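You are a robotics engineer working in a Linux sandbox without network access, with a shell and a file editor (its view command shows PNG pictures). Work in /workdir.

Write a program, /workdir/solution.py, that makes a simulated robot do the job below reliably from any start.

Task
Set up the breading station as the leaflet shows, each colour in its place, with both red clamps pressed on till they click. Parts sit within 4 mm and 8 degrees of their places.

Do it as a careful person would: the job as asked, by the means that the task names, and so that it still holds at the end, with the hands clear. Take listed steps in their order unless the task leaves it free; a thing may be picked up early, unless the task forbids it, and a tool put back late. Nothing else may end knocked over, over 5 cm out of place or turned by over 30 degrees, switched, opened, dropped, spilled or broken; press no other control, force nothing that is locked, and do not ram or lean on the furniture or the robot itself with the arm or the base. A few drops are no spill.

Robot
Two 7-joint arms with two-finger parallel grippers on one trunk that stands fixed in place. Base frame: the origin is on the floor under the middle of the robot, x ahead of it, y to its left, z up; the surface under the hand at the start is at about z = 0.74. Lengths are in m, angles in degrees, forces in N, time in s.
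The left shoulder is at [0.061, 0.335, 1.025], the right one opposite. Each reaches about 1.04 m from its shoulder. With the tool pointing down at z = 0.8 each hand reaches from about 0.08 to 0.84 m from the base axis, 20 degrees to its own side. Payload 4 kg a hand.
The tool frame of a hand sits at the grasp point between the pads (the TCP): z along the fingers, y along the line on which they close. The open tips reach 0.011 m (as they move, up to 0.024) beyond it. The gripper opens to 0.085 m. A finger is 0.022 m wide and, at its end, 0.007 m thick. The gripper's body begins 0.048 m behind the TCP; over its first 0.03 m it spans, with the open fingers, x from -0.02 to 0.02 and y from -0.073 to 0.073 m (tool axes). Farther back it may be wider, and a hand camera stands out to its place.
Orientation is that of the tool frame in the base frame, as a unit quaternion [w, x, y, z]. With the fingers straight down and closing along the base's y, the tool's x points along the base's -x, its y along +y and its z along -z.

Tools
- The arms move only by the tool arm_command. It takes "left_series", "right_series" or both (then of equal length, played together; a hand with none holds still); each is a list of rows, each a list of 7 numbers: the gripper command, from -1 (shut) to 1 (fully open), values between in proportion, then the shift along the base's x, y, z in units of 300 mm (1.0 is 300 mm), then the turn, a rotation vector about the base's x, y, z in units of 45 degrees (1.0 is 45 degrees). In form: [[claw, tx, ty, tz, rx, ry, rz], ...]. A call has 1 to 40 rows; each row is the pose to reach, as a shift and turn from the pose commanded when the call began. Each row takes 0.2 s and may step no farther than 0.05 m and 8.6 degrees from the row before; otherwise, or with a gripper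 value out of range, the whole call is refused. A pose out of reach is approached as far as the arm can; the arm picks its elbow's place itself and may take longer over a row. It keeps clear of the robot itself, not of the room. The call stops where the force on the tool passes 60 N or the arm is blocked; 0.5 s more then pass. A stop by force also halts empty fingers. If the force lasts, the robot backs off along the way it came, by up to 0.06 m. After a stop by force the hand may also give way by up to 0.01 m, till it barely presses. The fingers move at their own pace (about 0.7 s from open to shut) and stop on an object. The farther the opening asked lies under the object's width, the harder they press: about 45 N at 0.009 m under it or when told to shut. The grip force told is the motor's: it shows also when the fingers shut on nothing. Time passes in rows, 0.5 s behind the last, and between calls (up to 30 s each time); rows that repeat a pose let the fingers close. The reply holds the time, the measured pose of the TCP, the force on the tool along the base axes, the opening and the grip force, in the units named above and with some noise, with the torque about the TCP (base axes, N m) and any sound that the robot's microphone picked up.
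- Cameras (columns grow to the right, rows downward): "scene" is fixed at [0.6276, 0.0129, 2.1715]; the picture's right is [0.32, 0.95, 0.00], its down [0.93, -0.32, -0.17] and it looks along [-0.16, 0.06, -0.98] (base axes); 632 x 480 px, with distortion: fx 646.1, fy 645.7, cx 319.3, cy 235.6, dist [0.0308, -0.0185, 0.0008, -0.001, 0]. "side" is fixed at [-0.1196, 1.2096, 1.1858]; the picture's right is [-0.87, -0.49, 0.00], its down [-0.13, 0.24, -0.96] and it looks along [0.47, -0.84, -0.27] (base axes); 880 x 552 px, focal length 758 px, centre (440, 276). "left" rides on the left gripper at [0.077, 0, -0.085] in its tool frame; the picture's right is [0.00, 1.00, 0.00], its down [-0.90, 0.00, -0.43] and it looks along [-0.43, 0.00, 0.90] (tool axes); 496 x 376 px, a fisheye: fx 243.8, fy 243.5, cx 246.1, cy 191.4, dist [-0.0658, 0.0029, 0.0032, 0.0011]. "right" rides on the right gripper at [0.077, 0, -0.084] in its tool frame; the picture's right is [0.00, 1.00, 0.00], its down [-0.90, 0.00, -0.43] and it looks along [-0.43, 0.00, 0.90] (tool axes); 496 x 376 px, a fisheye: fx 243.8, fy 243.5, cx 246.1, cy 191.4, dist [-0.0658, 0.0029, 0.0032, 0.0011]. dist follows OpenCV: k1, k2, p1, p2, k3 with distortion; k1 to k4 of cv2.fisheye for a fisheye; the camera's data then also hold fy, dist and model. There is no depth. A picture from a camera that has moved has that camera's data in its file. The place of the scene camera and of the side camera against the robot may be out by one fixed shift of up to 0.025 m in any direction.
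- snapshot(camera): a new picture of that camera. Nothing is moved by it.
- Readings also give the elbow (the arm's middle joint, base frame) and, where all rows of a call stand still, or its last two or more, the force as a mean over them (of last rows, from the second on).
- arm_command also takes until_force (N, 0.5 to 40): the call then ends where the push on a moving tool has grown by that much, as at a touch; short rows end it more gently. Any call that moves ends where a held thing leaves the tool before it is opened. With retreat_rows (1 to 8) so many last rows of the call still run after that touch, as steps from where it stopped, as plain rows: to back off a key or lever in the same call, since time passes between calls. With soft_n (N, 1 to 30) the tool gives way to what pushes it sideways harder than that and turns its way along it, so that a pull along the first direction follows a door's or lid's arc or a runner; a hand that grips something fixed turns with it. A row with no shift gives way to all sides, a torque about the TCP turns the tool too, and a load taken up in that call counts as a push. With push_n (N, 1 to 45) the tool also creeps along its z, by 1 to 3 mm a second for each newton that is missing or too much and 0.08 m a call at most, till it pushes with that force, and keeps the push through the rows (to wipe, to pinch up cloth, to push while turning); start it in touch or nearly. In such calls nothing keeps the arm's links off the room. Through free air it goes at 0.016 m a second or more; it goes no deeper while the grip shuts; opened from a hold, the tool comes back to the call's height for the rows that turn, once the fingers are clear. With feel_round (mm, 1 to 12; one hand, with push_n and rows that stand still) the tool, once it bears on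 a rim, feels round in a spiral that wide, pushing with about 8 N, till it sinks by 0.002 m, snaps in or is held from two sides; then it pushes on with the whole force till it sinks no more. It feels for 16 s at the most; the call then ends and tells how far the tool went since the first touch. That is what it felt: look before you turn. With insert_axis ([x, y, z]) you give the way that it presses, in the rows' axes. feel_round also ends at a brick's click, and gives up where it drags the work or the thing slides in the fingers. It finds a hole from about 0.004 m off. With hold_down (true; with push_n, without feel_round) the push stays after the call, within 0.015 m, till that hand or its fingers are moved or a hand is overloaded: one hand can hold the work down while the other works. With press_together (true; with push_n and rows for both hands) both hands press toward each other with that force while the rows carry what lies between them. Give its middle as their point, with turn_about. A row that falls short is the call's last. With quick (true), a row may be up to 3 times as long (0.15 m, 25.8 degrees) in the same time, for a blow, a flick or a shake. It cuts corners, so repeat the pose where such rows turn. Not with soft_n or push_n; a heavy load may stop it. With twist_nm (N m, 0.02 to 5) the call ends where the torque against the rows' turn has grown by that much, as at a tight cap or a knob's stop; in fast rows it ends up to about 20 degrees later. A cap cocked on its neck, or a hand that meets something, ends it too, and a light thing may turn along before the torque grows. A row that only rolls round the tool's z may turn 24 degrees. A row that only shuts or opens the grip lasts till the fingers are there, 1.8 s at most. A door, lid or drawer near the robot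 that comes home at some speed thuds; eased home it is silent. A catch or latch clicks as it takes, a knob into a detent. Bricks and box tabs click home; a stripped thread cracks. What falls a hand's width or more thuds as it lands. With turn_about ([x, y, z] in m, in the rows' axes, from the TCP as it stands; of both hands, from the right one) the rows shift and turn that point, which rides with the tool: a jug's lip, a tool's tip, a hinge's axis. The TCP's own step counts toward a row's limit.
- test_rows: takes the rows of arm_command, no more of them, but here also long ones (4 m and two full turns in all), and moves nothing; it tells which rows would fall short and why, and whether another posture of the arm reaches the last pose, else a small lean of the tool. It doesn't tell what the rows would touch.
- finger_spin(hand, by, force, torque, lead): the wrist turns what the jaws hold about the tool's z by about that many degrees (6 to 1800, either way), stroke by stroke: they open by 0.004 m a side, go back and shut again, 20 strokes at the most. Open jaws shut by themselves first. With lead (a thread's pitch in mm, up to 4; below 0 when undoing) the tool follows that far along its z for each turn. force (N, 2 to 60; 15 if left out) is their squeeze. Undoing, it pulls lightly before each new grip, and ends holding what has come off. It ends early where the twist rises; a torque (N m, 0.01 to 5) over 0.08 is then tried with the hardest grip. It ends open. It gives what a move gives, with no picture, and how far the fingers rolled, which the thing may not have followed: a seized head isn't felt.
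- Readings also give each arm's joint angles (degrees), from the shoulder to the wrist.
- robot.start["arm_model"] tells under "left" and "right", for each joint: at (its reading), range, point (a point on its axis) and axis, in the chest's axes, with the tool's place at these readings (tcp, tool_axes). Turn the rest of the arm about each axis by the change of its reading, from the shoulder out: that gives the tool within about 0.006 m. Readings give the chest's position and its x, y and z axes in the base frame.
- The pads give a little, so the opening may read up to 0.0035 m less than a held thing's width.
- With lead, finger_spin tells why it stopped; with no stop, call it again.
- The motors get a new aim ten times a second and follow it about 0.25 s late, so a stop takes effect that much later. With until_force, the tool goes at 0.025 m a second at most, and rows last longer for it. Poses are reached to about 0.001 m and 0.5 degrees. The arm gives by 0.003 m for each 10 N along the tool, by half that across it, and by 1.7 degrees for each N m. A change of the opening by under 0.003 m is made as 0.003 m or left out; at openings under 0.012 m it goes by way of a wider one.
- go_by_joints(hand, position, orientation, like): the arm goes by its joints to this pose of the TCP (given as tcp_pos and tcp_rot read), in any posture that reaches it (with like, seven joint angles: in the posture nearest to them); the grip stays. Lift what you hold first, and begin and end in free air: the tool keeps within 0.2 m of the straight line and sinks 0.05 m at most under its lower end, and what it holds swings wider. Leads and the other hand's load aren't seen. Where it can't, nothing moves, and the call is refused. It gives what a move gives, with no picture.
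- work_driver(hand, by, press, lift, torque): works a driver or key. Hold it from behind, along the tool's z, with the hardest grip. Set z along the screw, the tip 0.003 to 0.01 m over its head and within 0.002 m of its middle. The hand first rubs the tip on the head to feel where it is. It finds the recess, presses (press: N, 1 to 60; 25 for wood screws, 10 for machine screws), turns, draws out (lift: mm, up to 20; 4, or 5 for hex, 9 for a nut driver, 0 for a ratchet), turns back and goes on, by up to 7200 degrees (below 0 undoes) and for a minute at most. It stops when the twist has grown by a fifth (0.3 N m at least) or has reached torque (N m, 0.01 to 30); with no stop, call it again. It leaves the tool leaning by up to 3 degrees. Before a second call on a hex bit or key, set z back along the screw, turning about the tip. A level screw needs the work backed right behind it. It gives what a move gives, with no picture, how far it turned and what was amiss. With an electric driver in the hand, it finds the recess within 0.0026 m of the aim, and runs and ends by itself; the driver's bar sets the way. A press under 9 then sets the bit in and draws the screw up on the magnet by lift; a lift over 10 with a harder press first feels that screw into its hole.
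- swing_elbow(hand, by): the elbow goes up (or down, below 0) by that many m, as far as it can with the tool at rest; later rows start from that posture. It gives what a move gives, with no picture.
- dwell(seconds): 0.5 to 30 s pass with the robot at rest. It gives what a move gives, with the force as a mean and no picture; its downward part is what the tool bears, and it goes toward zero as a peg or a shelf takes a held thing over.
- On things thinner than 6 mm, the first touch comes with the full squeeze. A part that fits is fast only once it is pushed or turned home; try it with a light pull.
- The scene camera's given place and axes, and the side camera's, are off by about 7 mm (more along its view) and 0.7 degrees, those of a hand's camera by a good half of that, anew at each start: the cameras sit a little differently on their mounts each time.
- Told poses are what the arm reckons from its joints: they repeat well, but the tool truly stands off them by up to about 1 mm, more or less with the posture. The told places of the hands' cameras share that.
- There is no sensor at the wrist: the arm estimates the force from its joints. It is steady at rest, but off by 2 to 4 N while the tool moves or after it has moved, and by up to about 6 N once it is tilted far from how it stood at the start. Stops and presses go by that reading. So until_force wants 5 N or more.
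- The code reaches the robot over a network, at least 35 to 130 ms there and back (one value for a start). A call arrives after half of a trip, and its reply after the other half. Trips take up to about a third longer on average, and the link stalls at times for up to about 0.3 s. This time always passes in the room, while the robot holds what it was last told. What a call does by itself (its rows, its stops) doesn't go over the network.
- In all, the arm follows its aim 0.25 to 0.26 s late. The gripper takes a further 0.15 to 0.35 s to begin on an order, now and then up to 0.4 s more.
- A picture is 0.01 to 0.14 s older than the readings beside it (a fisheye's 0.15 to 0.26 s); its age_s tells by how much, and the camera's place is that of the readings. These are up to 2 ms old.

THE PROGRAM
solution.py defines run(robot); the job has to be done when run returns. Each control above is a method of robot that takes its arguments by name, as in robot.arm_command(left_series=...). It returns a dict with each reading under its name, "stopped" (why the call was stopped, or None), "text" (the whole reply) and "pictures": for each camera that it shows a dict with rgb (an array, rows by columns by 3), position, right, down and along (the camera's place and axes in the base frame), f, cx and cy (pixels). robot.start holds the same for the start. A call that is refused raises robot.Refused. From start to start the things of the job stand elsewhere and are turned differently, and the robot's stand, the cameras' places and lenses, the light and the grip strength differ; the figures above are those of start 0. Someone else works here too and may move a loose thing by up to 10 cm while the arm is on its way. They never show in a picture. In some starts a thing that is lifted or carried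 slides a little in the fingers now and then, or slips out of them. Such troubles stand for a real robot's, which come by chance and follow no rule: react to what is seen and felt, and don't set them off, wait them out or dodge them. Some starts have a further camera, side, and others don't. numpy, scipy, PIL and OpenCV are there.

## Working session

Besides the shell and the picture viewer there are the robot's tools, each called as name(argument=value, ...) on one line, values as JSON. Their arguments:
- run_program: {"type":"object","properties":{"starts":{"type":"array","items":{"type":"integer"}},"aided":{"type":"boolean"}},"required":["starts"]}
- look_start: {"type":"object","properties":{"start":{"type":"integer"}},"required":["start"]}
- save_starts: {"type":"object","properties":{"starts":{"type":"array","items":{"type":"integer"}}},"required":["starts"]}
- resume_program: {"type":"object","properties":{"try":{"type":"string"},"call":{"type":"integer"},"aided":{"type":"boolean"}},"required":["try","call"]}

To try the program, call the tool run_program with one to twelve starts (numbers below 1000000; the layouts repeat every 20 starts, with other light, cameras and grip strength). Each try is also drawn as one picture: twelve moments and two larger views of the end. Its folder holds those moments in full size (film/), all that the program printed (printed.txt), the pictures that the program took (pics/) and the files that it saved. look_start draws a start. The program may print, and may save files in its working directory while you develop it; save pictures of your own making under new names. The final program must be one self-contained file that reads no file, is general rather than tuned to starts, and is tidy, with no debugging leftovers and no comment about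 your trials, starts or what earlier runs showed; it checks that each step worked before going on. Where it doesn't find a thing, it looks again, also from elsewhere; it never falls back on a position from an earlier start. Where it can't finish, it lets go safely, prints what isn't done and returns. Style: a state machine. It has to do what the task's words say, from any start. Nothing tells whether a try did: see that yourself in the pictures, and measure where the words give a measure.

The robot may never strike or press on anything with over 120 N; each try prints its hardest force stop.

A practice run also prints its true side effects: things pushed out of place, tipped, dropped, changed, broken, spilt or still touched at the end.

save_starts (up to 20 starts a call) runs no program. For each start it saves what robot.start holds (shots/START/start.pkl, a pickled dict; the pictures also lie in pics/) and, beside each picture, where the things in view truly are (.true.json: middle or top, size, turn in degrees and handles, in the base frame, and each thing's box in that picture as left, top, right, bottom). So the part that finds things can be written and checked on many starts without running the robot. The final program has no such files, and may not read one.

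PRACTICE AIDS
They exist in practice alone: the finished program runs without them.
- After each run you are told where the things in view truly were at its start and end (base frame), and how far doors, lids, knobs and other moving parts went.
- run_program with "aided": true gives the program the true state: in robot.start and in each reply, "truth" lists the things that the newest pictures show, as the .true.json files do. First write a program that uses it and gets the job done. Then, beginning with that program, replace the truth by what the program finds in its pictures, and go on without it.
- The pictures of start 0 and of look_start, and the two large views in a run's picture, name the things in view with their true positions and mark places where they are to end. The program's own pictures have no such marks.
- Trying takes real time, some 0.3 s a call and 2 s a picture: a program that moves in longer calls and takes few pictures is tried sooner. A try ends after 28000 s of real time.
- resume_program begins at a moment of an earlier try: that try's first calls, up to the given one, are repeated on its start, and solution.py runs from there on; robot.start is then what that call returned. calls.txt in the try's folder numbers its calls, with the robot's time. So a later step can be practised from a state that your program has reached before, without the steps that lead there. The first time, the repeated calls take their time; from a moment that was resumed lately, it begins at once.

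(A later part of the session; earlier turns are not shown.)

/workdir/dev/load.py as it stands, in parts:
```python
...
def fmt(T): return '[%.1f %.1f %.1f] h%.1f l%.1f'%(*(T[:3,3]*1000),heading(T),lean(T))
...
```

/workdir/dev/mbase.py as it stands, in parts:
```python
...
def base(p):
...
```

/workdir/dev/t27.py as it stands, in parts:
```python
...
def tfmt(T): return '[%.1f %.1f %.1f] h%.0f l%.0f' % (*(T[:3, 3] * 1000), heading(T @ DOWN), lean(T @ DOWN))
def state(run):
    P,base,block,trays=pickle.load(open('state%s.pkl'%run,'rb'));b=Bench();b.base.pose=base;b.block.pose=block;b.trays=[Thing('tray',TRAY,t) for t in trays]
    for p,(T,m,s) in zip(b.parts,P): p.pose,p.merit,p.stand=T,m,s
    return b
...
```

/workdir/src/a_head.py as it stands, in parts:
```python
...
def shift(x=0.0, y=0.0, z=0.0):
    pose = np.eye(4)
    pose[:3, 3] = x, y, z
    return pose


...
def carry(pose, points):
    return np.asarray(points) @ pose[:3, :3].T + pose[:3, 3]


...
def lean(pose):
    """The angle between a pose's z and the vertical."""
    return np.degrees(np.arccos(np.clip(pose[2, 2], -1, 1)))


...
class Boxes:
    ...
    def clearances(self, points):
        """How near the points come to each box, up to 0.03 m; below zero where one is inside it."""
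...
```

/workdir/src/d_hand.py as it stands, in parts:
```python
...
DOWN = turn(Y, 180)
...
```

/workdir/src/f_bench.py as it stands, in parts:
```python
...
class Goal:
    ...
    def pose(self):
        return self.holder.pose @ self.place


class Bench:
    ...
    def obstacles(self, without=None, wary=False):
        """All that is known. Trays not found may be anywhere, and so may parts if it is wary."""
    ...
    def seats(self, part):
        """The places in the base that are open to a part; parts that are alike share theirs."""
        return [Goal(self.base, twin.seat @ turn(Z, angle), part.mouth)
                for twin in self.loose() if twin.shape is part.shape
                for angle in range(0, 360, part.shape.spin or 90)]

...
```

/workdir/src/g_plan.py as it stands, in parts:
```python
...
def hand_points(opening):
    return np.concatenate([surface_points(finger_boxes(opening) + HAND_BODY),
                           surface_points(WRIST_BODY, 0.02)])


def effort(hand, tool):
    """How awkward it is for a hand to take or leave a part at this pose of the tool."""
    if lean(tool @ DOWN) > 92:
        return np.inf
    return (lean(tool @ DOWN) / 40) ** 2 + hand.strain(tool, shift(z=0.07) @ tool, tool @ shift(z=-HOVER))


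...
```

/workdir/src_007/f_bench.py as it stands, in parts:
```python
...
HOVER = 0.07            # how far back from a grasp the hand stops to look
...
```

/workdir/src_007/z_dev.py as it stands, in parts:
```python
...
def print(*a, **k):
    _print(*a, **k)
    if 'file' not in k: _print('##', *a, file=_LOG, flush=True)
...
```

```bash
cd /workdir/dev; cat > t28.py <<'P'
from t27 import *
for run in sys.argv[1:]:
    b=state(run)
    for p in b.parts:
        if p.step<4: p.pose=b.base.pose@p.seat;p.placed=True
    cl=sorted([p for p in b.parts if p.step==4],key=lambda p:p.pose[0,3])
    cl[0].pose=b.base.pose@cl[0].seat;cl[0].placed=True;p=cl[1]
    print(run,fmt(p.pose),[fmt(q.pose) for q in b.parts if q.step==7])
    ob=b.obstacles(p);goals=b.seats(p);rows=[]
    for g in p.grasps:
        take=p.pose@g.pose
        def cl_(tool):
            st=[(tool @ shift(z=-back), hand_points(g.opening)) for back in (0, 0.02, 0.04, HOVER)]+[(shift(z=up) @ tool, hand_points(g.width)) for up in (0, 0.025, 0.05)]+[(shift(z=0.03) @ tool @ shift(z=-HOVER), hand_points(g.opening))]
            c=np.array([ob.clearances(carry(T,P)) for T,P in st]);i,j=np.unravel_index(c.argmin(),c.shape);return '%5.1f st%d %s'%(c.min()*1000,i,np.round(ob.middle[j]*1000).astype(int))
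        print('  ',tfmt(g.pose),'lean dir',np.round(-take[:2,2],2),'take',cl_(take),'eff',['%.1f'%effort(h,take) for h in hands],'| put',[(cl_(q.pose@g.pose)[:9],['%.1f'%effort(h,q.pose@g.pose) for h in hands]) for q in goals]) if lean(take@DOWN)<35 and (take[0,2]>-.05) else 0
P
python t28.py 202 204 | cut -c1-220
```

```text
202 [434.4 -393.1 743.0] h90.1 l0.8 ['[484.1 -419.9 743.7] h-90.3 l0.2', '[484.6 -365.8 743.4] h-91.2 l2.9']
   [-0.0 -0.0 28.6] h90 l0 lean dir [-0.01 -0.  ] take  -7.1 st0 [ 500 -368  850] eff ['inf', '0.6'] | put [('  7.2 st4', ['0.0', '0.1']), ('  7.2 st4', ['0.0', '0.0'])]
   [0.0 2.9 28.4] h90 l10 lean dir [-0.19 -0.  ] take  -7.1 st0 [ 500 -368  850] eff ['inf', 'inf'] | put [('  5.8 st4', ['0.1', '0.2']), ('  5.8 st4', ['0.1', '0.2'])]
   [0.0 5.7 27.6] h90 l20 lean dir [-0.35 -0.  ] take   0.0 st0 [ 495 -368  850] eff ['inf', 'inf'] | put [('  4.8 st4', ['0.6', '0.5']), ('  4.8 st4', ['0.4', '0.9'])]
   [0.0 8.3 26.4] h90 l30 lean dir [-0.51 -0.  ] take   0.3 st4 [ 519 -330  742] eff ['inf', 'inf'] | put [('  4.2 st4', ['inf', '1.1']), ('  4.2 st4', ['1.2', '1.4'])]
   [0.0 8.3 26.4] h-90 l30 lean dir [-0.51 -0.  ] take   0.3 st4 [ 519 -330  742] eff ['inf', 'inf'] | put [('  4.2 st4', ['inf', '0.8']), ('  4.2 st4', ['1.2', '1.4'])]
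   [0.0 5.7 27.6] h-90 l20 lean dir [-0.35 -0.  ] take   1.6 st4 [ 519 -330  742] eff ['inf', 'inf'] | put [('  4.8 st4', ['0.5', '0.2']), ('  4.8 st4', ['0.4', '0.9'])]
   [0.0 2.9 28.4] h-90 l10 lean dir [-0.19 -0.  ] take   3.2 st4 [ 519 -330  742] eff ['inf', 'inf'] | put [('  5.8 st4', ['0.1', '0.1']), ('  5.8 st4', ['0.1', '0.2'])]
   [0.0 0.0 28.6] h-90 l0 lean dir [-0.01 -0.  ] take  -2.0 st0 [ 491 -420  844] eff ['inf', '1.3'] | put [('  7.2 st4', ['0.0', '0.0']), ('  7.2 st4', ['0.0', '0.1'])]
   [-0.0 -0.0 33.1] h90 l0 lean dir [-0.01 -0.  ] take  -7.1 st0 [ 500 -368  850] eff ['inf', '0.6'] | put [(' 11.2 st4', ['0.0', '0.1']), (' 11.2 st4', ['0.0', '0.0'])]
   [0.0 2.9 32.9] h90 l10 lean dir [-0.19 -0.  ] take  -6.7 st0 [ 500 -368  850] eff ['inf', 'inf'] | put [('  9.6 st4', ['0.1', '0.2']), ('  9.6 st4', ['0.1', '0.2'])]
   [0.0 5.7 32.1] h90 l20 lean dir [-0.35 -0.  ] take   1.8 st0 [ 495 -368  850] eff ['inf', 'inf'] | put [('  8.1 st4', ['0.6', '0.5']), ('  8.1 st4', ['0.3', '0.9'])]
   [0.0 8.3 30.9] h90 l30 lean dir [-0.51 -0.  ] take   4.8 st4 [ 519 -330  742] eff ['inf', 'inf'] | put [('  7.0 st4', ['inf', '1.1']), ('  7.0 st4', ['1.2', '1.4'])]
   [0.0 8.3 30.9] h-90 l30 lean dir [-0.51 -0.  ] take   4.8 st4 [ 519 -330  742] eff ['inf', 'inf'] | put [('  7.0 st4', ['inf', '0.8']), ('  7.0 st4', ['1.2', '1.4'])]
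   [0.0 5.7 32.1] h-90 l20 lean dir [-0.35 -0.  ] take   6.1 st4 [ 519 -330  742] eff ['inf', 'inf'] | put [('  8.1 st4', ['0.6', '0.2']), ('  8.1 st4', ['0.3', '0.9'])]
   [0.0 2.9 32.9] h-90 l10 lean dir [-0.19 -0.  ] take   7.7 st4 [ 519 -330  742] eff ['inf', 'inf'] | put [('  9.6 st4', ['0.1', '0.1']), ('  9.6 st4', ['0.1', '0.2'])]
   [0.0 0.0 33.1] h-90 l0 lean dir [-0.01 -0.  ] take  -2.0 st0 [ 491 -420  844] eff ['inf', '1.2'] | put [(' 11.2 st4', ['0.0', '0.0']), (' 11.2 st4', ['0.0', '0.1'])]
   [-9.0 0.0 27.7] h0 l30 lean dir [-0.01 -0.5 ] take  -5.6 st1 [ 484 -420  787] eff ['inf', '0.6'] | put [('  5.4 st0', ['0.7', '0.6']), ('  5.4 st0', ['inf', '0.6'])]
   [-6.2 0.0 29.0] h0 l20 lean dir [-0.01 -0.35] take  -5.8 st0 [ 484 -420  787] eff ['inf', '0.3'] | put [('  4.5 st4', ['0.3', '0.3']), ('  4.5 st4', ['0.7', '0.4'])]
   [-3.1 0.0 29.8] h0 l10 lean dir [-0.01 -0.18] take  -6.1 st0 [ 491 -420  844] eff ['inf', '0.3'] | put [('  4.7 st4', ['0.1', '0.1']), ('  4.7 st4', ['0.1', '0.1'])]
   [-0.0 0.0 30.1] h0 l0 lean dir [-0.01 -0.  ] take  -4.7 st0 [ 495 -368  850] eff ['inf', '0.6'] | put [('  6.1 st4', ['0.0', '0.0']), ('  6.1 st4', ['0.0', '0.0'])]
   [3.1 0.0 29.8] h0 l10 lean dir [-0.01  0.17] take  -9.6 st0 [ 500 -368  850] eff ['inf', '0.6'] | put [('  4.7 st4', ['0.1', '0.1']), ('  4.7 st4', ['0.1', '0.1'])]
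   [6.2 0.0 29.0] h0 l20 lean dir [-0.01  0.34] take  -9.5 st0 [ 500 -368  850] eff ['inf', '0.5'] | put [('  4.5 st4', ['0.8', '0.4']), ('  4.5 st4', ['0.3', '0.3'])]
   [9.0 0.0 27.7] h0 l30 lean dir [-0.01  0.5 ] take  -7.0 st4 [ 500 -368  850] eff ['1.4', '0.7'] | put [('  5.4 st0', ['inf', '0.6']), ('  5.4 st0', ['0.7', '0.7'])]
   [9.0 -0.0 27.7] h180 l30 lean dir [-0.01  0.5 ] take  -7.0 st4 [ 500 -368  850] eff ['1.4', '0.6'] | put [('  5.4 st0', ['inf', '0.6']), ('  5.4 st0', ['0.7', '0.6'])]
   [6.2 -0.0 29.0] h180 l20 lean dir [-0.01  0.34] take  -9.5 st0 [ 500 -368  850] eff ['inf', '0.5'] | put [('  4.5 st4', ['0.7', '0.4']), ('  4.5 st4', ['0.3', '0.3'])]
   [3.1 -0.0 29.8] h180 l10 lean dir [-0.01  0.17] take  -9.6 st0 [ 500 -368  850] eff ['inf', '0.6'] | put [('  4.7 st4', ['0.1', '0.1']), ('  4.7 st4', ['0.1', '0.1'])]
   [0.0 -0.0 30.1] h180 l0 lean dir [-0.01 -0.  ] take  -4.7 st0 [ 495 -368  850] eff ['inf', '0.6'] | put [('  6.1 st4', ['0.0', '0.0']), ('  6.1 st4', ['0.0', '0.0'])]
   [-3.1 0.0 29.8] h180 l10 lean dir [-0.01 -0.18] take  -6.1 st0 [ 491 -420  844] eff ['inf', '0.3'] | put [('  4.7 st4', ['0.1', '0.1']), ('  4.7 st4', ['0.1', '0.1'])]
   [-6.2 0.0 29.0] h180 l20 lean dir [-0.01 -0.35] take  -5.8 st0 [ 484 -420  787] eff ['inf', '0.3'] | put [('  4.5 st4', ['0.3', '0.3']), ('  4.5 st4', ['0.8', '0.4'])]
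   [-9.0 0.0 27.7] h180 l30 lean dir [-0.01 -0.5 ] take  -5.6 st1 [ 484 -420  787] eff ['inf', '0.7'] | put [('  5.4 st0', ['0.7', '0.7']), ('  5.4 st0', ['inf', '0.6'])]
   [-9.0 0.0 32.2] h0 l30 lean dir [-0.01 -0.5 ] take  -6.1 st4 [ 491 -420  844] eff ['inf', '0.6'] | put [('  8.0 st4', ['0.7', '0.6']), ('  8.0 st4', ['inf', '0.6'])]
   [-6.2 0.0 33.5] h0 l20 lean dir [-0.01 -0.35] take  -6.5 st1 [ 491 -420  844] eff ['inf', '0.3'] | put [('  8.0 st4', ['0.3', '0.3']), ('  8.0 st4', ['0.7', '0.4'])]
   [-3.1 0.0 34.3] h0 l10 lean dir [-0.01 -0.18] take  -6.4 st1 [ 491 -420  844] eff ['inf', '0.3'] | put [('  9.0 st4', ['0.1', '0.1']), ('  9.0 st4', ['0.1', '0.1'])]
   [-0.0 0.0 34.6] h0 l0 lean dir [-0.01 -0.  ] take  -4.8 st1 [ 495 -368  850] eff ['inf', '0.5'] | put [('  9.0 st4', ['0.0', '0.0']), ('  9.0 st4', ['0.0', '0.0'])]
   [3.1 0.0 34.3] h0 l10 lean dir [-0.01  0.17] take  -9.7 st0 [ 500 -368  850] eff ['inf', '0.6'] | put [('  9.0 st4', ['0.1', '0.1']), ('  9.0 st4', ['0.1', '0.1'])]
   [6.2 0.0 33.5] h0 l20 lean dir [-0.01  0.34] take  -9.7 st0 [ 500 -368  850] eff ['inf', '0.5'] | put [('  8.0 st4', ['0.8', '0.4']), ('  8.0 st4', ['0.3', '0.3'])]
   [9.0 0.0 32.2] h0 l30 lean dir [-0.01  0.5 ] take  -8.8 st4 [ 500 -368  850] eff ['1.4', '0.7'] | put [('  8.0 st4', ['inf', '0.6']), ('  8.0 st4', ['0.7', '0.7'])]
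   [9.0 -0.0 32.2] h180 l30 lean dir [-0.01  0.5 ] take  -8.8 st4 [ 500 -368  850] eff ['1.4', '0.6'] | put [('  8.0 st4', ['inf', '0.6']), ('  8.0 st4', ['0.7', '0.6'])]
   [6.2 -0.0 33.5] h180 l20 lean dir [-0.01  0.34] take  -9.7 st0 [ 500 -368  850] eff ['inf', '0.4'] | put [('  8.0 st4', ['0.7', '0.4']), ('  8.0 st4', ['0.3', '0.3'])]
   [3.1 -0.0 34.3] h180 l10 lean dir [-0.01  0.17] take  -9.7 st0 [ 500 -368  850] eff ['inf', '0.6'] | put [('  9.0 st4', ['0.1', '0.1']), ('  9.0 st4', ['0.1', '0.1'])]
   [0.0 -0.0 34.6] h180 l0 lean dir [-0.01 -0.  ] take  -4.8 st1 [ 495 -368  850] eff ['inf', '0.5'] | put [('  9.0 st4', ['0.0', '0.0']), ('  9.0 st4', ['0.0', '0.0'])]
   [-3.1 0.0 34.3] h180 l10 lean dir [-0.01 -0.18] take  -6.4 st1 [ 491 -420  844] eff ['inf', '0.3'] | put [('  9.0 st4', ['0.1', '0.1']), ('  9.0 st4', ['0.1', '0.1'])]
   [-6.2 0.0 33.5] h180 l20 lean dir [-0.01 -0.35] take  -6.5 st1 [ 491 -420  844] eff ['inf', '0.3'] | put [('  8.0 st4', ['0.3', '0.3']), ('  8.0 st4', ['0.8', '0.4'])]
   [-9.0 0.0 32.2] h180 l30 lean dir [-0.01 -0.5 ] take  -6.1 st4 [ 491 -420  844] eff ['inf', '0.7'] | put [('  8.0 st4', ['0.7', '0.7']), ('  8.0 st4', ['inf', '0.6'])]
204 [334.0 -398.8 742.2] h92.7 l1.1 ['[385.0 -423.7 743.3] h-88.1 l0.2', '[382.8 -369.3 742.5] h-87.9 l3.0']
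   [-0.0 -0.0 28.6] h90 l0 lean dir [-0.01  0.01] take  -8.8 st0 [ 398 -370  849] eff ['inf', 'inf'] | put [('  7.2 st4', ['0.0', '0.1']), ('  7.2 st4', ['0.0', '0.0'])]
   [0.0 2.9 28.4] h90 l10 lean dir [-0.19  0.01] take  -8.6 st0 [ 398 -370  849] eff ['inf', 'inf'] | put [('  5.8 st4', ['0.1', '0.2']), ('  5.8 st4', ['0.1', '0.4'])]
   [0.0 5.7 27.6] h90 l20 lean dir [-0.35 -0.  ] take   0.1 st0 [ 393 -371  849] eff ['inf', 'inf'] | put [('  4.8 st4', ['0.3', '0.5']), ('  4.8 st4', ['0.6', '1.1'])]
   [0.0 8.3 26.4] h90 l30 lean dir [-0.51 -0.01] take  -0.7 st4 [ 416 -332  742] eff ['inf', 'inf'] | put [('  4.2 st4', ['1.2', '0.9']), ('  4.2 st4', ['inf', '2.7'])]
   [0.0 8.3 26.4] h-90 l30 lean dir [-0.51 -0.01] take  -0.7 st4 [ 416 -332  742] eff ['inf', 'inf'] | put [('  4.2 st4', ['1.1', '0.6']), ('  4.2 st4', ['inf', '2.7'])]
   [0.0 5.7 27.6] h-90 l20 lean dir [-0.35 -0.  ] take   0.6 st4 [ 416 -332  742] eff ['inf', 'inf'] | put [('  4.8 st4', ['0.2', '0.2']), ('  4.8 st4', ['0.6', '1.1'])]
   [0.0 2.9 28.4] h-90 l10 lean dir [-0.19  0.01] take   2.2 st4 [ 416 -332  742] eff ['inf', 'inf'] | put [('  5.8 st4', ['0.1', '0.1']), ('  5.8 st4', ['0.1', '0.4'])]
   [0.0 0.0 28.6] h-90 l0 lean dir [-0.01  0.01] take  -2.0 st0 [ 388 -423  844] eff ['inf', 'inf'] | put [('  7.2 st4', ['0.0', '0.0']), ('  7.2 st4', ['0.0', '0.1'])]
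   [-0.0 -0.0 33.1] h90 l0 lean dir [-0.01  0.01] take  -8.6 st0 [ 398 -370  849] eff ['inf', '2.9'] | put [(' 11.2 st4', ['0.0', '0.1']), (' 11.2 st4', ['0.0', '0.0'])]
   [0.0 2.9 32.9] h90 l10 lean dir [-0.19  0.01] take  -7.1 st0 [ 398 -370  849] eff ['inf', 'inf'] | put [('  9.6 st4', ['0.1', '0.2']), ('  9.6 st4', ['0.1', '0.3'])]
   [0.0 5.7 32.1] h90 l20 lean dir [-0.35 -0.  ] take   1.6 st0 [ 393 -371  849] eff ['inf', 'inf'] | put [('  8.1 st4', ['0.3', '0.5']), ('  8.1 st4', ['0.6', '1.1'])]
   [0.0 8.3 30.9] h90 l30 lean dir [-0.51 -0.01] take   3.8 st4 [ 416 -332  742] eff ['inf', 'inf'] | put [('  7.0 st4', ['1.2', '0.9']), ('  7.0 st4', ['inf', '2.7'])]
   [0.0 8.3 30.9] h-90 l30 lean dir [-0.51 -0.01] take   3.8 st4 [ 416 -332  742] eff ['inf', 'inf'] | put [('  7.0 st4', ['1.2', '0.6']), ('  7.0 st4', ['inf', '2.7'])]
   [0.0 5.7 32.1] h-90 l20 lean dir [-0.35 -0.  ] take   5.1 st4 [ 416 -332  742] eff ['inf', 'inf'] | put [('  8.1 st4', ['0.2', '0.2']), ('  8.1 st4', ['0.6', '1.1'])]
   [0.0 2.9 32.9] h-90 l10 lean dir [-0.19  0.01] take   6.7 st4 [ 416 -332  742] eff ['inf', 'inf'] | put [('  9.6 st4', ['0.1', '0.1']), ('  9.6 st4', ['0.1', '0.3'])]
   [0.0 0.0 33.1] h-90 l0 lean dir [-0.01  0.01] take  -2.0 st0 [ 388 -423  844] eff ['inf', '3.4'] | put [(' 11.2 st4', ['0.0', '0.0']), (' 11.2 st4', ['0.0', '0.1'])]
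   [-9.0 0.0 27.7] h0 l30 lean dir [ 0.01 -0.49] take  -5.2 st5 [ 392 -423  844] eff ['inf', '0.5'] | put [('  5.4 st0', ['1.0', '0.6']), ('  5.4 st0', ['3.0', '0.7'])]
   [-6.2 0.0 29.0] h0 l20 lean dir [ 0.   -0.33] take  -5.9 st4 [ 392 -423  844] eff ['inf', '0.6'] | put [('  4.5 st4', ['0.6', '0.2']), ('  4.5 st4', ['0.5', '0.6'])]
   [-3.1 0.0 29.8] h0 l10 lean dir [-0.01 -0.16] take  -5.9 st0 [ 392 -423  844] eff ['inf', '1.6'] | put [('  4.7 st4', ['0.1', '0.1']), ('  4.7 st4', ['0.1', '0.2'])]
   [-0.0 0.0 30.1] h0 l0 lean dir [-0.01  0.01] take  -5.4 st0 [ 398 -370  849] eff ['inf', 'inf'] | put [('  6.1 st4', ['0.0', '0.0']), ('  6.1 st4', ['0.0', '0.0'])]
   [3.1 0.0 29.8] h0 l10 lean dir [-0.02  0.19] take  -9.6 st0 [ 398 -370  849] eff ['inf', '3.2'] | put [('  4.7 st4', ['0.2', '0.2']), ('  4.7 st4', ['0.1', '0.1'])]
   [6.2 0.0 29.0] h0 l20 lean dir [-0.03  0.36] take  -9.7 st0 [ 398 -370  849] eff ['1.5', '2.8'] | put [('  4.5 st4', ['0.6', '0.6']), ('  4.5 st4', ['0.6', '0.4'])]
   [9.0 0.0 27.7] h0 l30 lean dir [-0.04  0.51] take  -5.6 st0 [ 398 -370  849] eff ['1.5', '2.6'] | put [('  5.4 st0', ['3.2', '0.7']), ('  5.4 st0', ['1.0', '0.7'])]
   [9.0 -0.0 27.7] h180 l30 lean dir [-0.04  0.51] take  -5.6 st0 [ 398 -370  849] eff ['1.5', '1.7'] | put [('  5.4 st0', ['3.0', '0.7']), ('  5.4 st0', ['1.0', '0.6'])]
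   [6.2 -0.0 29.0] h180 l20 lean dir [-0.03  0.36] take  -9.7 st0 [ 398 -370  849] eff ['1.8', '2.4'] | put [('  4.5 st4', ['0.5', '0.6']), ('  4.5 st4', ['0.6', '0.2'])]
   [3.1 -0.0 29.8] h180 l10 lean dir [-0.02  0.19] take  -9.6 st0 [ 398 -370  849] eff ['inf', '3.1'] | put [('  4.7 st4', ['0.1', '0.2']), ('  4.7 st4', ['0.1', '0.1'])]
   [0.0 -0.0 30.1] h180 l0 lean dir [-0.01  0.01] take  -5.4 st0 [ 398 -370  849] eff ['inf', 'inf'] | put [('  6.1 st4', ['0.0', '0.0']), ('  6.1 st4', ['0.0', '0.0'])]
   [-3.1 0.0 29.8] h180 l10 lean dir [-0.01 -0.16] take  -5.9 st0 [ 392 -423  844] eff ['inf', '1.6'] | put [('  4.7 st4', ['0.1', '0.1']), ('  4.7 st4', ['0.2', '0.2'])]
   [-6.2 0.0 29.0] h180 l20 lean dir [ 0.   -0.33] take  -5.9 st4 [ 392 -423  844] eff ['inf', '0.8'] | put [('  4.5 st4', ['0.6', '0.4']), ('  4.5 st4', ['0.6', '0.6'])]
   [-9.0 0.0 27.7] h180 l30 lean dir [ 0.01 -0.49] take  -5.2 st5 [ 392 -423  844] eff ['inf', '1.0'] | put [('  5.4 st0', ['1.0', '0.7']), ('  5.4 st0', ['3.2', '0.7'])]
   [-9.0 0.0 32.2] h0 l30 lean dir [ 0.01 -0.49] take  -6.2 st4 [ 392 -423  844] eff ['inf', '0.5'] | put [('  8.0 st4', ['1.0', '0.6']), ('  8.0 st4', ['3.2', '0.7'])]
   [-6.2 0.0 33.5] h0 l20 lean dir [ 0.   -0.33] take  -6.4 st1 [ 392 -423  844] eff ['inf', '0.5'] | put [('  8.0 st4', ['0.5', '0.2']), ('  8.0 st4', ['0.5', '0.5'])]
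   [-3.1 0.0 34.3] h0 l10 lean dir [-0.01 -0.16] take  -6.5 st1 [ 392 -423  844] eff ['inf', '1.5'] | put [('  9.0 st4', ['0.1', '0.1']), ('  9.0 st4', ['0.1', '0.2'])]
   [-0.0 0.0 34.6] h0 l0 lean dir [-0.01  0.01] take  -5.5 st0 [ 398 -370  849] eff ['inf', '2.8'] | put [('  9.0 st4', ['0.0', '0.0']), ('  9.0 st4', ['0.0', '0.0'])]
   [3.1 0.0 34.3] h0 l10 lean dir [-0.02  0.19] take  -9.6 st0 [ 398 -370  849] eff ['inf', '3.0'] | put [('  9.0 st4', ['0.2', '0.2']), ('  9.0 st4', ['0.1', '0.1'])]
   [6.2 0.0 33.5] h0 l20 lean dir [-0.03  0.36] take  -9.7 st0 [ 398 -370  849] eff ['1.5', '2.7'] | put [('  8.0 st4', ['0.6', '0.5']), ('  8.0 st4', ['0.5', '0.4'])]
   [9.0 0.0 32.2] h0 l30 lean dir [-0.04  0.51] take  -7.1 st4 [ 398 -370  849] eff ['1.5', '2.5'] | put [('  8.0 st4', ['3.3', '0.7']), ('  8.0 st4', ['1.0', '0.7'])]
   [9.0 -0.0 32.2] h180 l30 lean dir [-0.04  0.51] take  -7.1 st4 [ 398 -370  849] eff ['1.5', '1.7'] | put [('  8.0 st4', ['3.2', '0.7']), ('  8.0 st4', ['1.0', '0.6'])]
   [6.2 -0.0 33.5] h180 l20 lean dir [-0.03  0.36] take  -9.7 st0 [ 398 -370  849] eff ['1.8', '2.3'] | put [('  8.0 st4', ['0.5', '0.5']), ('  8.0 st4', ['0.5', '0.2'])]
   [3.1 -0.0 34.3] h180 l10 lean dir [-0.02  0.19] take  -9.6 st0 [ 398 -370  849] eff ['inf', '3.0'] | put [('  9.0 st4', ['0.1', '0.2']), ('  9.0 st4', ['0.1', '0.1'])]
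   [0.0 -0.0 34.6] h180 l0 lean dir [-0.01  0.01] take  -5.5 st0 [ 398 -370  849] eff ['inf', '2.8'] | put [('  9.0 st4', ['0.0', '0.0']), ('  9.0 st4', ['0.0', '0.0'])]
   [-3.1 0.0 34.3] h180 l10 lean dir [-0.01 -0.16] take  -6.5 st1 [ 392 -423  844] eff ['inf', '1.5'] | put [('  9.0 st4', ['0.1', '0.1']), ('  9.0 st4', ['0.2', '0.2'])]
   [-6.2 0.0 33.5] h180 l20 lean dir [ 0.   -0.33] take  -6.4 st1 [ 392 -423  844] eff ['inf', '0.8'] | put [('  8.0 st4', ['0.5', '0.4']), ('  8.0 st4', ['0.6', '0.5'])]
   [-9.0 0.0 32.2] h180 l30 lean dir [ 0.01 -0.49] take  -6.2 st4 [ 392 -423  844] eff ['inf', '1.0'] | put [('  8.0 st4', ['1.0', '0.7']), ('  8.0 st4', ['3.3', '0.7'])]
```

```bash
cd /workdir; cat dev/x1.py dev/x2.py; ls runs/008_start2 runs/009_start2; cut -c1-200 runs/008_start2/printed.txt | head -70
```

```text
def _dev_setup(j):
    h = j.hands[1]; j.use(h); r = j.robot
    def at(p, roll): return shift(*p) @ turn(Z, h.bearing(np.array(p)) + 180 - roll) @ DOWN
    def rep(tag): _log('>>', tag, 'roll(up) %.0f' % h.wrist_angles(h.pose)[1], 'elbow', h.elbow, 'pose', _tfmt(h.pose), h.reply['right_joint angles'])
    p = (0.40, -0.40, 0.93)
    j.travel(h, at(p, 60)); h.read(r.swing_elbow(hand='right', by=0.3)); rep('swing')
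    for roll in range(100, 261, 20):
        h.move(at(p, roll)); rep(roll)
    h.move(at(p, 150)); h.move(at(p, 60)); h.read(r.swing_elbow(hand='right', by=0.3)); rep('swing')
    for roll in range(-20, -261, -30):
        h.move(at(p, roll)); rep(roll)
    h.move(at(p, -150)); rep('back'); h.read(r.swing_elbow(hand='right', by=0.3)); rep('swing')
    h.move(at(p, -60)); h.move(at(p, 30)); h.move(at(p, 120)); rep('120')
    q = list(h.reply['right_joint angles']); q[6] -= 60
    h.read(r.go_by_joints(hand='right', position=h.reply['right_tcp_pos'], orientation=h.reply['right_tcp_rot'], like=q)); rep('like')
    for roll in range(140, 241, 20):
        h.move(at(p, roll)); rep(roll)
    raise SystemError
def _dev_setup(j):
    h = j.hands[1]; j.use(h); r = j.robot._r
    def rows(poses):
        return [[1.0, *map(float, (p[:3, 3] - h.pose[:3, 3]) / 0.3), *map(float, turn_between(h.pose, p) / 45)] for p in poses]
    def test(tag, poses):
        d = r.test_rows(right_series=rows(poses)); _log('TEST', tag, {k: v for k, v in d.items() if k != 'pictures'} if isinstance(d, dict) else d)
    def rep(tag): _log('>>', tag, 'bend/roll(up) %.0f %.0f' % h.wrist_angles(h.pose), 'actual %.0f %.0f' % h.wrist_angles(h.pose, h.elbow - h.shoulder), 'elbow', h.elbow, 'pose', _tfmt(h.pose), h.reply['right_joint angles'])
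    p = (0.52, -0.30, 0.95)
    def at(p, az, ln, spin=0): return shift(*p) @ turn(Z, az) @ turn(Y, -ln) @ turn(Z, spin) @ DOWN
    j.travel(h, at(p, 0, 0, 180)); rep('down')
    test('ok', [shift(z=0.02) @ h.pose]); test('far', [shift(x=0.1) @ h.pose, shift(x=0.6) @ h.pose, h.pose]); test('body', [shift(x=-0.45, y=0.3) @ h.pose])
    test('cross', [shift(y=0.3) @ h.pose, shift(y=0.6, x=-0.15) @ h.pose])
    for spin in (180, 90):
      for az in (0, 30, -30, 90, -90, 140):
        for ln in (45, 70):
            t = at(p, az, ln, spin - az)
            test('az %d ln %d spin %d' % (az, ln, spin), [t])
            _log('model', h.wrist_angles(t), h.strain(t))
            ok = h.move(t); rep(ok)
        h.move(at(p, 0, 0, spin)); rep('down')
        h.read(r.swing_elbow(hand='right', by=0.3)); rep('swing')
    raise SystemError
runs/008_start2:
calls.txt
film
film.png
log.txt
pics
printed.txt
solution.py
views.pkl

runs/009_start2:
calls.txt
film
film.png
log.txt
pics
printed.txt
solution.py
views.pkl
Traceback (most recent call last):
  File "solution.py", line 1502, in run
    _dev_setup(j)
    ~~~~~~~~~~^^^
  File "solution.py", line 1528, in _dev_setup
    raise SystemError
SystemError
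```

```bash
cd /workdir; cut -c1-230 runs/009_start2/log.txt | head -70; python - <<'P'
import pickle,numpy as np
s=pickle.load(open('shots/1/start.pkl','rb'));m=s['arm_model']['right']
for k in m: print(k,np.round(m[k],3).tolist())
P
```

```text
   1 t6 l 25 rows  -> [0.2996, 0.6196, 1.0497] F[-2.4, -1.9, -2.7] w85.1 j[-32, 10, 23, 95, -4, 76, 95]  
   2 t11 r 24 rows  -> [0.5191, -0.3285, 0.9563] F[1.1, -1.2, 0.5] w85.1 j[4, 25, 6, 92, -2, 64, -19]  
   3 t13 r 6 rows  -> [0.5203, -0.2996, 0.9508] F[1.3, -1.1, 0.3] w85.1 j[4, 26, 0, 92, 0, 63, -3]  
>> down bend/roll(up) 63 4 actual 63 5 elbow [ 0.2421 -0.3241  1.4039] pose [520.3 -299.6 950.8] h-180 l0 [3.6, 25.6, 0.2, 91.7, -0.3, 62.7, -3.3]
TEST ok {'stopped': None, 'text': 'every row is in reach', 'every row is in reach': '', 'truth': [{'name': 'breading station base', 'centre': [0.489, 0.001, 0.776], 'size': [0.38, 0.225, 0.073], 'yaw': -92.0, 'tilt': 0, 'foot_top_
TEST far {'stopped': None, 'text': 'right hand would fall short: row 2, 3 (row 2: joint 4 at its end (1 is at the shoulder); short by 0.364 m and 0.0 degrees; another posture of the arm reaches the last pose)', 'right hand would f
TEST body {'stopped': None, 'text': 'every row is in reach', 'every row is in reach': '', 'truth': [{'name': 'breading station base', 'centre': [0.489, 0.001, 0.776], 'size': [0.38, 0.225, 0.073], 'yaw': -92.0, 'tilt': 0, 'foot_to
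TEST cross {'stopped': None, 'text': 'every row is in reach', 'every row is in reach': '', 'truth': [{'name': 'breading station base', 'centre': [0.489, 0.001, 0.776], 'size': [0.38, 0.225, 0.073], 'yaw': -92.0, 'tilt': 0, 'foot_t
TEST az 0 ln 45 spin 180 {'stopped': None, 'text': 'every row is in reach', 'every row is in reach': '', 'truth': [{'name': 'breading station base', 'centre': [0.489, 0.001, 0.776], 'size': [0.38, 0.225, 0.073], 'yaw': -92.0, 'til
model (np.float64(14.551999525880616), np.float64(162.51501041957454)) 3.2103981077087274
   4 t16 r 9 rows  -> [0.5197, -0.2998, 0.9497] F[0.6, -2.1, -0.4] w85.1 j[34, 12, 32, 138, 11, -13, -17]  
>> True bend/roll(up) 14 163 actual 13 -168 elbow [ 0.136  -0.2869  1.436 ] pose [519.7 -299.8 949.7] h-180 l45 [33.7, 11.5, 31.5, 138.5, 10.9, -13.3, -16.6]
TEST az 0 ln 70 spin 180 {'stopped': None, 'text': 'right hand would fall short: row 1 (row 1: joint 4 at its end (1 is at the shoulder); short by 0.0 m and 17.0 degrees; no clear posture reaches the last pose from here; it does w
model (np.float64(84.87485505979218), np.float64(-176.91433822632848)) inf
   5 t17 r 6 rows  -> [0.5196, -0.3006, 0.9491] F[-0.2, -3.1, 1.3] w85.1 j[26, 14, 22, 145, 0, -31, -7]  right hand out of reach, approached as far as the arm can: row 2 (row 2: joint 4 at its end (1 is at the shoulder); short by 
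>> True bend/roll(up) 31 174 actual 31 -176 elbow [ 0.1599 -0.2891  1.4319] pose [519.6 -300.6 949.1] h-179 l52 [25.5, 14.5, 22.1, 145.2, 0.5, -30.6, -6.9]
   6 t20 r 9 rows  -> [0.5207, -0.2995, 0.9508] F[-0.1, -2.5, 0.4] w85.1 j[10, 26, 10, 92, -5, 63, 0]  
>> down bend/roll(up) 63 5 actual 63 1 elbow [ 0.241 -0.303  1.404] pose [520.7 -299.5 950.8] h180 l0 [10.3, 25.7, 9.8, 91.8, -4.7, 63.0, 0.3]
>> swing bend/roll(up) 63 5 actual 63 1 elbow [ 0.241 -0.303  1.404] pose [520.6 -299.5 950.9] h180 l0 [10.3, 25.6, 9.8, 91.8, -4.7, 63.0, 0.3]
TEST az 30 ln 45 spin 180 {'stopped': None, 'text': 'every row is in reach', 'every row is in reach': '', 'truth': [{'name': 'breading station base', 'centre': [0.489, 0.001, 0.776], 'size': [0.38, 0.225, 0.073], 'yaw': -92.0, 'ti
model (np.float64(30.25655544863852), np.float64(-98.82896342734414)) 0.6107989263303668
   7 t24 r 9 rows  -> [0.5203, -0.3001, 0.9495] F[0.0, 1.3, -0.8] w85.1 j[-41, 18, -30, 131, -92, 21, 100]  
>> True bend/roll(up) 30 -100 actual 20 -101 elbow [ 0.1512 -0.4179  1.426 ] pose [520.3 -300.1 949.5] h-180 l45 [-41.3, 17.9, -30.1, 130.9, -91.8, 21.3, 100.5]
TEST az 30 ln 70 spin 180 {'stopped': None, 'text': 'every row is in reach', 'every row is in reach': '', 'truth': [{'name': 'breading station base', 'centre': [0.489, 0.001, 0.776], 'size': [0.38, 0.225, 0.073], 'yaw': -92.0, 'ti
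model (np.float64(70.41940136428137), np.float64(-150.70941890352245)) inf
   8 t26 r 6 rows  -> [0.5196, -0.3005, 0.9503] F[-0.5, -1.5, 0.9] w85.1 j[-45, 37, -21, 145, -125, 59, 157]  
>> True bend/roll(up) 70 -150 actual 58 -158 elbow [ 0.233  -0.5091  1.3641] pose [519.6 -300.5 950.3] h-180 l70 [-44.6, 36.6, -20.7, 144.9, -125.3, 59.4, 157.2]
   9 t30 r 12 rows  -> [0.5205, -0.2997, 0.95] F[-0.3, -1.9, 1.9] w85.1 j[10, 26, 9, 92, -4, 63, 0]  
>> down bend/roll(up) 63 5 actual 63 1 elbow [ 0.241  -0.304   1.4039] pose [520.5 -299.7 950.0] h180 l0 [9.9, 25.5, 9.2, 92.1, -4.5, 62.6, 0.3]
>> swing bend/roll(up) 63 5 actual 63 1 elbow [ 0.24   -0.3041  1.4038] pose [520.3 -299.6 949.9] h180 l0 [9.9, 25.5, 9.2, 92.1, -4.5, 62.6, 0.4]
TEST az -30 ln 45 spin 180 {'stopped': None, 'text': 'every row is in reach', 'every row is in reach': '', 'truth': [{'name': 'breading station base', 'centre': [0.489, 0.001, 0.776], 'size': [0.38, 0.225, 0.073], 'yaw': -92.0, 't
model (np.float64(37.574972429111085), np.float64(96.54060286362103)) 0.0
   10 t34 r 8 rows  -> [0.5198, -0.3001, 0.9498] F[1.6, -4.0, 1.3] w85.1 j[76, 28, 66, 130, 48, 10, -66]  
>> True bend/roll(up) 37 97 actual 11 71 elbow [ 0.1182 -0.138   1.3951] pose [519.8 -300.1 949.8] h180 l45 [75.7, 27.6, 66.0, 129.5, 48.3, 10.0, -65.5]
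TEST az -30 ln 70 spin 180 {'stopped': None, 'text': 'every row is in reach', 'every row is in reach': '', 'truth': [{'name': 'breading station base', 'centre': [0.489, 0.001, 0.776], 'size': [0.38, 0.225, 0.073], 'yaw': -92.0, 't
model (np.float64(68.12656525353589), np.float64(143.76844449033956)) 0.8382200544259782
   11 t36 r 6 rows  -> [0.5201, -0.3002, 0.9505] F[-1.5, -4.0, 0.6] w85.1 j[90, 74, 88, 141, 32, -20, -77]  
>> True bend/roll(up) 68 144 actual 19 -106 elbow [0.0692 0.077  1.133 ] pose [520.1 -300.2 950.5] h180 l70 [90.4, 74.2, 88.5, 140.9, 31.7, -19.5, -77.0]
   12 t39 r 12 rows  -> [0.5203, -0.2997, 0.9502] F[0.7, -0.9, 0.3] w85.1 j[12, 26, 12, 92, -6, 63, 1]  
>> down bend/roll(up) 63 5 actual 63 -0 elbow [ 0.2412 -0.298   1.4041] pose [520.3 -299.7 950.2] h180 l0 [11.6, 25.7, 11.8, 92.1, -5.7, 62.9, 1.4]
>> swing bend/roll(up) 63 5 actual 63 -0 elbow [ 0.2412 -0.298   1.4041] pose [520.2 -299.7 950.0] h180 l0 [11.7, 25.7, 11.8, 92.1, -5.7, 62.8, 1.4]
TEST az 90 ln 45 spin 180 {'stopped': None, 'text': 'every row is in reach', 'every row is in reach': '', 'truth': [{'name': 'breading station base', 'centre': [0.489, 0.001, 0.776], 'size': [0.38, 0.225, 0.073], 'yaw': -92.0, 'ti
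model (np.float64(76.63214484221497), np.float64(-41.42204144529071)) 0.0
   13 t42 r 9 rows  -> [0.5198, -0.2995, 0.9497] F[2.6, 0.3, -0.2] w85.1 j[-24, 37, -2, 92, -41, 77, 42]  
>> True bend/roll(up) 77 -42 actual 76 -41 elbow [ 0.2889 -0.4352  1.362 ] pose [519.8 -299.5 949.7] h-180 l45 [-23.5, 36.8, -1.7, 91.5, -41.4, 76.7, 41.6]
TEST az 90 ln 70 spin 180 {'stopped': None, 'text': 'every row is in reach', 'every row is in reach': '', 'truth': [{'name': 'breading station base', 'centre': [0.489, 0.001, 0.776], 'size': [0.38, 0.225, 0.073], 'yaw': -92.0, 'ti
model (np.float64(92.1532556205544), np.float64(-55.32642625222461)) 0.0
   14 t44 r 6 rows  -> [0.5195, -0.3008, 0.9501] F[0.8, 0.1, 1.1] w85.1 j[-34, 51, -8, 89, -51, 89, 52]  
>> True bend/roll(up) 92 -55 actual 88 -52 elbow [ 0.3249 -0.518   1.292 ] pose [519.5 -300.8 950.1] h180 l70 [-34.5, 50.6, -7.9, 88.9, -51.1, 88.6, 52.3]
   15 t47 r 12 rows  -> [0.5204, -0.2997, 0.9504] F[0.8, -0.5, 0.0] w85.1 j[11, 26, 10, 92, -5, 63, 1]  
>> down bend/roll(up) 63 4 actual 63 -0 elbow [ 0.2409 -0.3019  1.4039] pose [520.4 -299.7 950.4] h-180 l0 [10.6, 25.6, 10.5, 92.0, -5.2, 62.8, 1.4]
>> swing bend/roll(up) 63 4 actual 63 -0 elbow [ 0.2409 -0.3019  1.4039] pose [520.3 -299.8 950.2] h-180 l0 [10.6, 25.6, 10.4, 92.0, -5.3, 62.8, 1.5]
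TEST az -90 ln 45 spin 180 {'stopped': None, 'text': 'every row is in reach', 'every row is in reach': '', 'truth': [{'name': 'breading station base', 'centre': [0.489, 0.001, 0.776], 'size': [0.38, 0.225, 0.073], 'yaw': -92.0, 't
model (np.float64(82.95676227077688), np.float64(43.624985949594716)) 0.0
   16 t51 r 9 rows  -> [0.5201, -0.3003, 0.9499] F[0.1, -4.0, 0.4] w85.1 j[43, 41, 25, 87, 27, 76, -33]  
>> True bend/roll(up) 83 44 actual 76 34 elbow [ 0.2671 -0.145   1.341 ] pose [520.1 -300.3 949.9] h180 l45 [43.1, 40.9, 24.8, 86.6, 26.6, 75.6, -32.7]
TEST az -90 ln 70 spin 180 {'stopped': None, 'text': 'every row is in reach', 'every row is in reach': '', 'truth': [{'name': 'breading station base', 'centre': [0.489, 0.001, 0.776], 'size': [0.38, 0.225, 0.073], 'yaw': -92.0, 't
model (np.float64(98.85924122314908), np.float64(53.5686627895791)) 0.29686470947300647
   17 t52 r 6 rows  -> [0.5201, -0.2996, 0.9498] F[-1.6, -5.5, 2.4] w85.1 j[51, 56, 30, 82, 35, 86, -41]  
>> True bend/roll(up) 99 54 actual 86 42 elbow [ 0.2839 -0.062   1.2589] pose [520.1 -299.6 949.8] h-180 l70 [51.1, 55.7, 29.8, 82.4, 35.4, 85.5, -40.6]
   18 t56 r 12 rows  -> [0.52, -0.2999, 0.9502] F[1.1, 0.0, 1.5] w85.1 j[11, 26, 11, 92, -5, 63, 1]  
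>> down bend/roll(up) 63 5 actual 63 0 elbow [ 0.241  -0.3001  1.4041] pose [520.0 -299.9 950.2] h180 l0 [11.1, 25.7, 11.0, 92.0, -5.3, 63.0, 1.2]
>> swing bend/roll(up) 63 5 actual 63 0 elbow [ 0.2411 -0.2999  1.4029] pose [520.0 -299.9 949.9] h180 l0 [11.1, 25.7, 11.0, 92.0, -5.2, 63.0, 1.2]
TEST az 140 ln 45 spin 180 {'stopped': None, 'text': 'every row is in reach', 'every row is in reach': '', 'truth': [{'name': 'breading station base', 'centre': [0.489, 0.001, 0.776], 'size': [0.38, 0.225, 0.073], 'yaw': -92.0, 't
model (np.float64(110.207537038154), np.float64(-9.30192448391238)) inf
   19 t59 r 8 rows  -> [0.5201, -0.3006, 0.9499] F[0.8, -0.3, 1.3] w85.1 j[-9, 54, 3, 55, -24, 111, 12]  
>> True bend/roll(up) 110 -9 actual 110 -10 elbow [ 0.395  -0.388   1.2721] pose [520.1 -300.6 949.9] h-180 l45 [-8.9, 53.9, 3.3, 55.4, -23.9, 110.8, 11.5]
TEST az 140 ln 70 spin 180 {'stopped': None, 'text': 'right hand would fall short: row 1 (row 1: joint 6 at its end (1 is at the shoulder); short by 0.0 m and 13.0 degrees; no clear posture reaches the last pose from here; it does
model (np.float64(133.70980172625352), np.float64(-2.558018668046003)) inf
   20 t61 r 6 rows  -> [0.521, -0.3015, 0.9506] F[1.4, 0.6, 1.1] w85.1 j[-24, 68, -41, 44, -3, 118, -10]  right hand out of reach, approached as far as the arm can: row 3 (row 3: joint 6 at its end (1 is at the shoulder); short by
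at [-41.31, 39.09, -72.01, 81.71, 37.03, 85.28, 150.55]
range [[-175.0, 175.0], [-126.0, 126.0], [-175.0, 175.0], [2.0, 145.0], [-175.0, 175.0], [-117.0, 117.0], [-175.0, 175.0]]
point [[0.06, -0.33, -0.128], [0.056, -0.334, 0.0], [0.152, -0.426, 0.163], [0.249, -0.509, 0.33], [0.428, -0.403, 0.317], [0.52, -0.35, 0.309], [0.52, -0.35, 0.141]]
axis [[0.0, 0.0, 1.0], [0.66, 0.751, 0.0], [-0.474, 0.416, -0.776], [-0.351, 0.719, 0.6], [-0.868, -0.49, 0.081], [-0.492, 0.871, -0.001], [-0.002, -0.0, 1.0]]Traceback (most recent call last):
  File "<stdin>", line 3, in <module>
    return _wrapfunc(a, 'round', decimals=decimals, out=out)
    return _wrapit(obj, method, *args, **kwds)
    result = getattr(arr, method)(*args, **kwds)
numpy._core._exceptions._UFuncOutputCastingError: Cannot cast ufunc 'multiply' output from dtype('float64') to dtype('bool') with casting rule 'same_kind'
```

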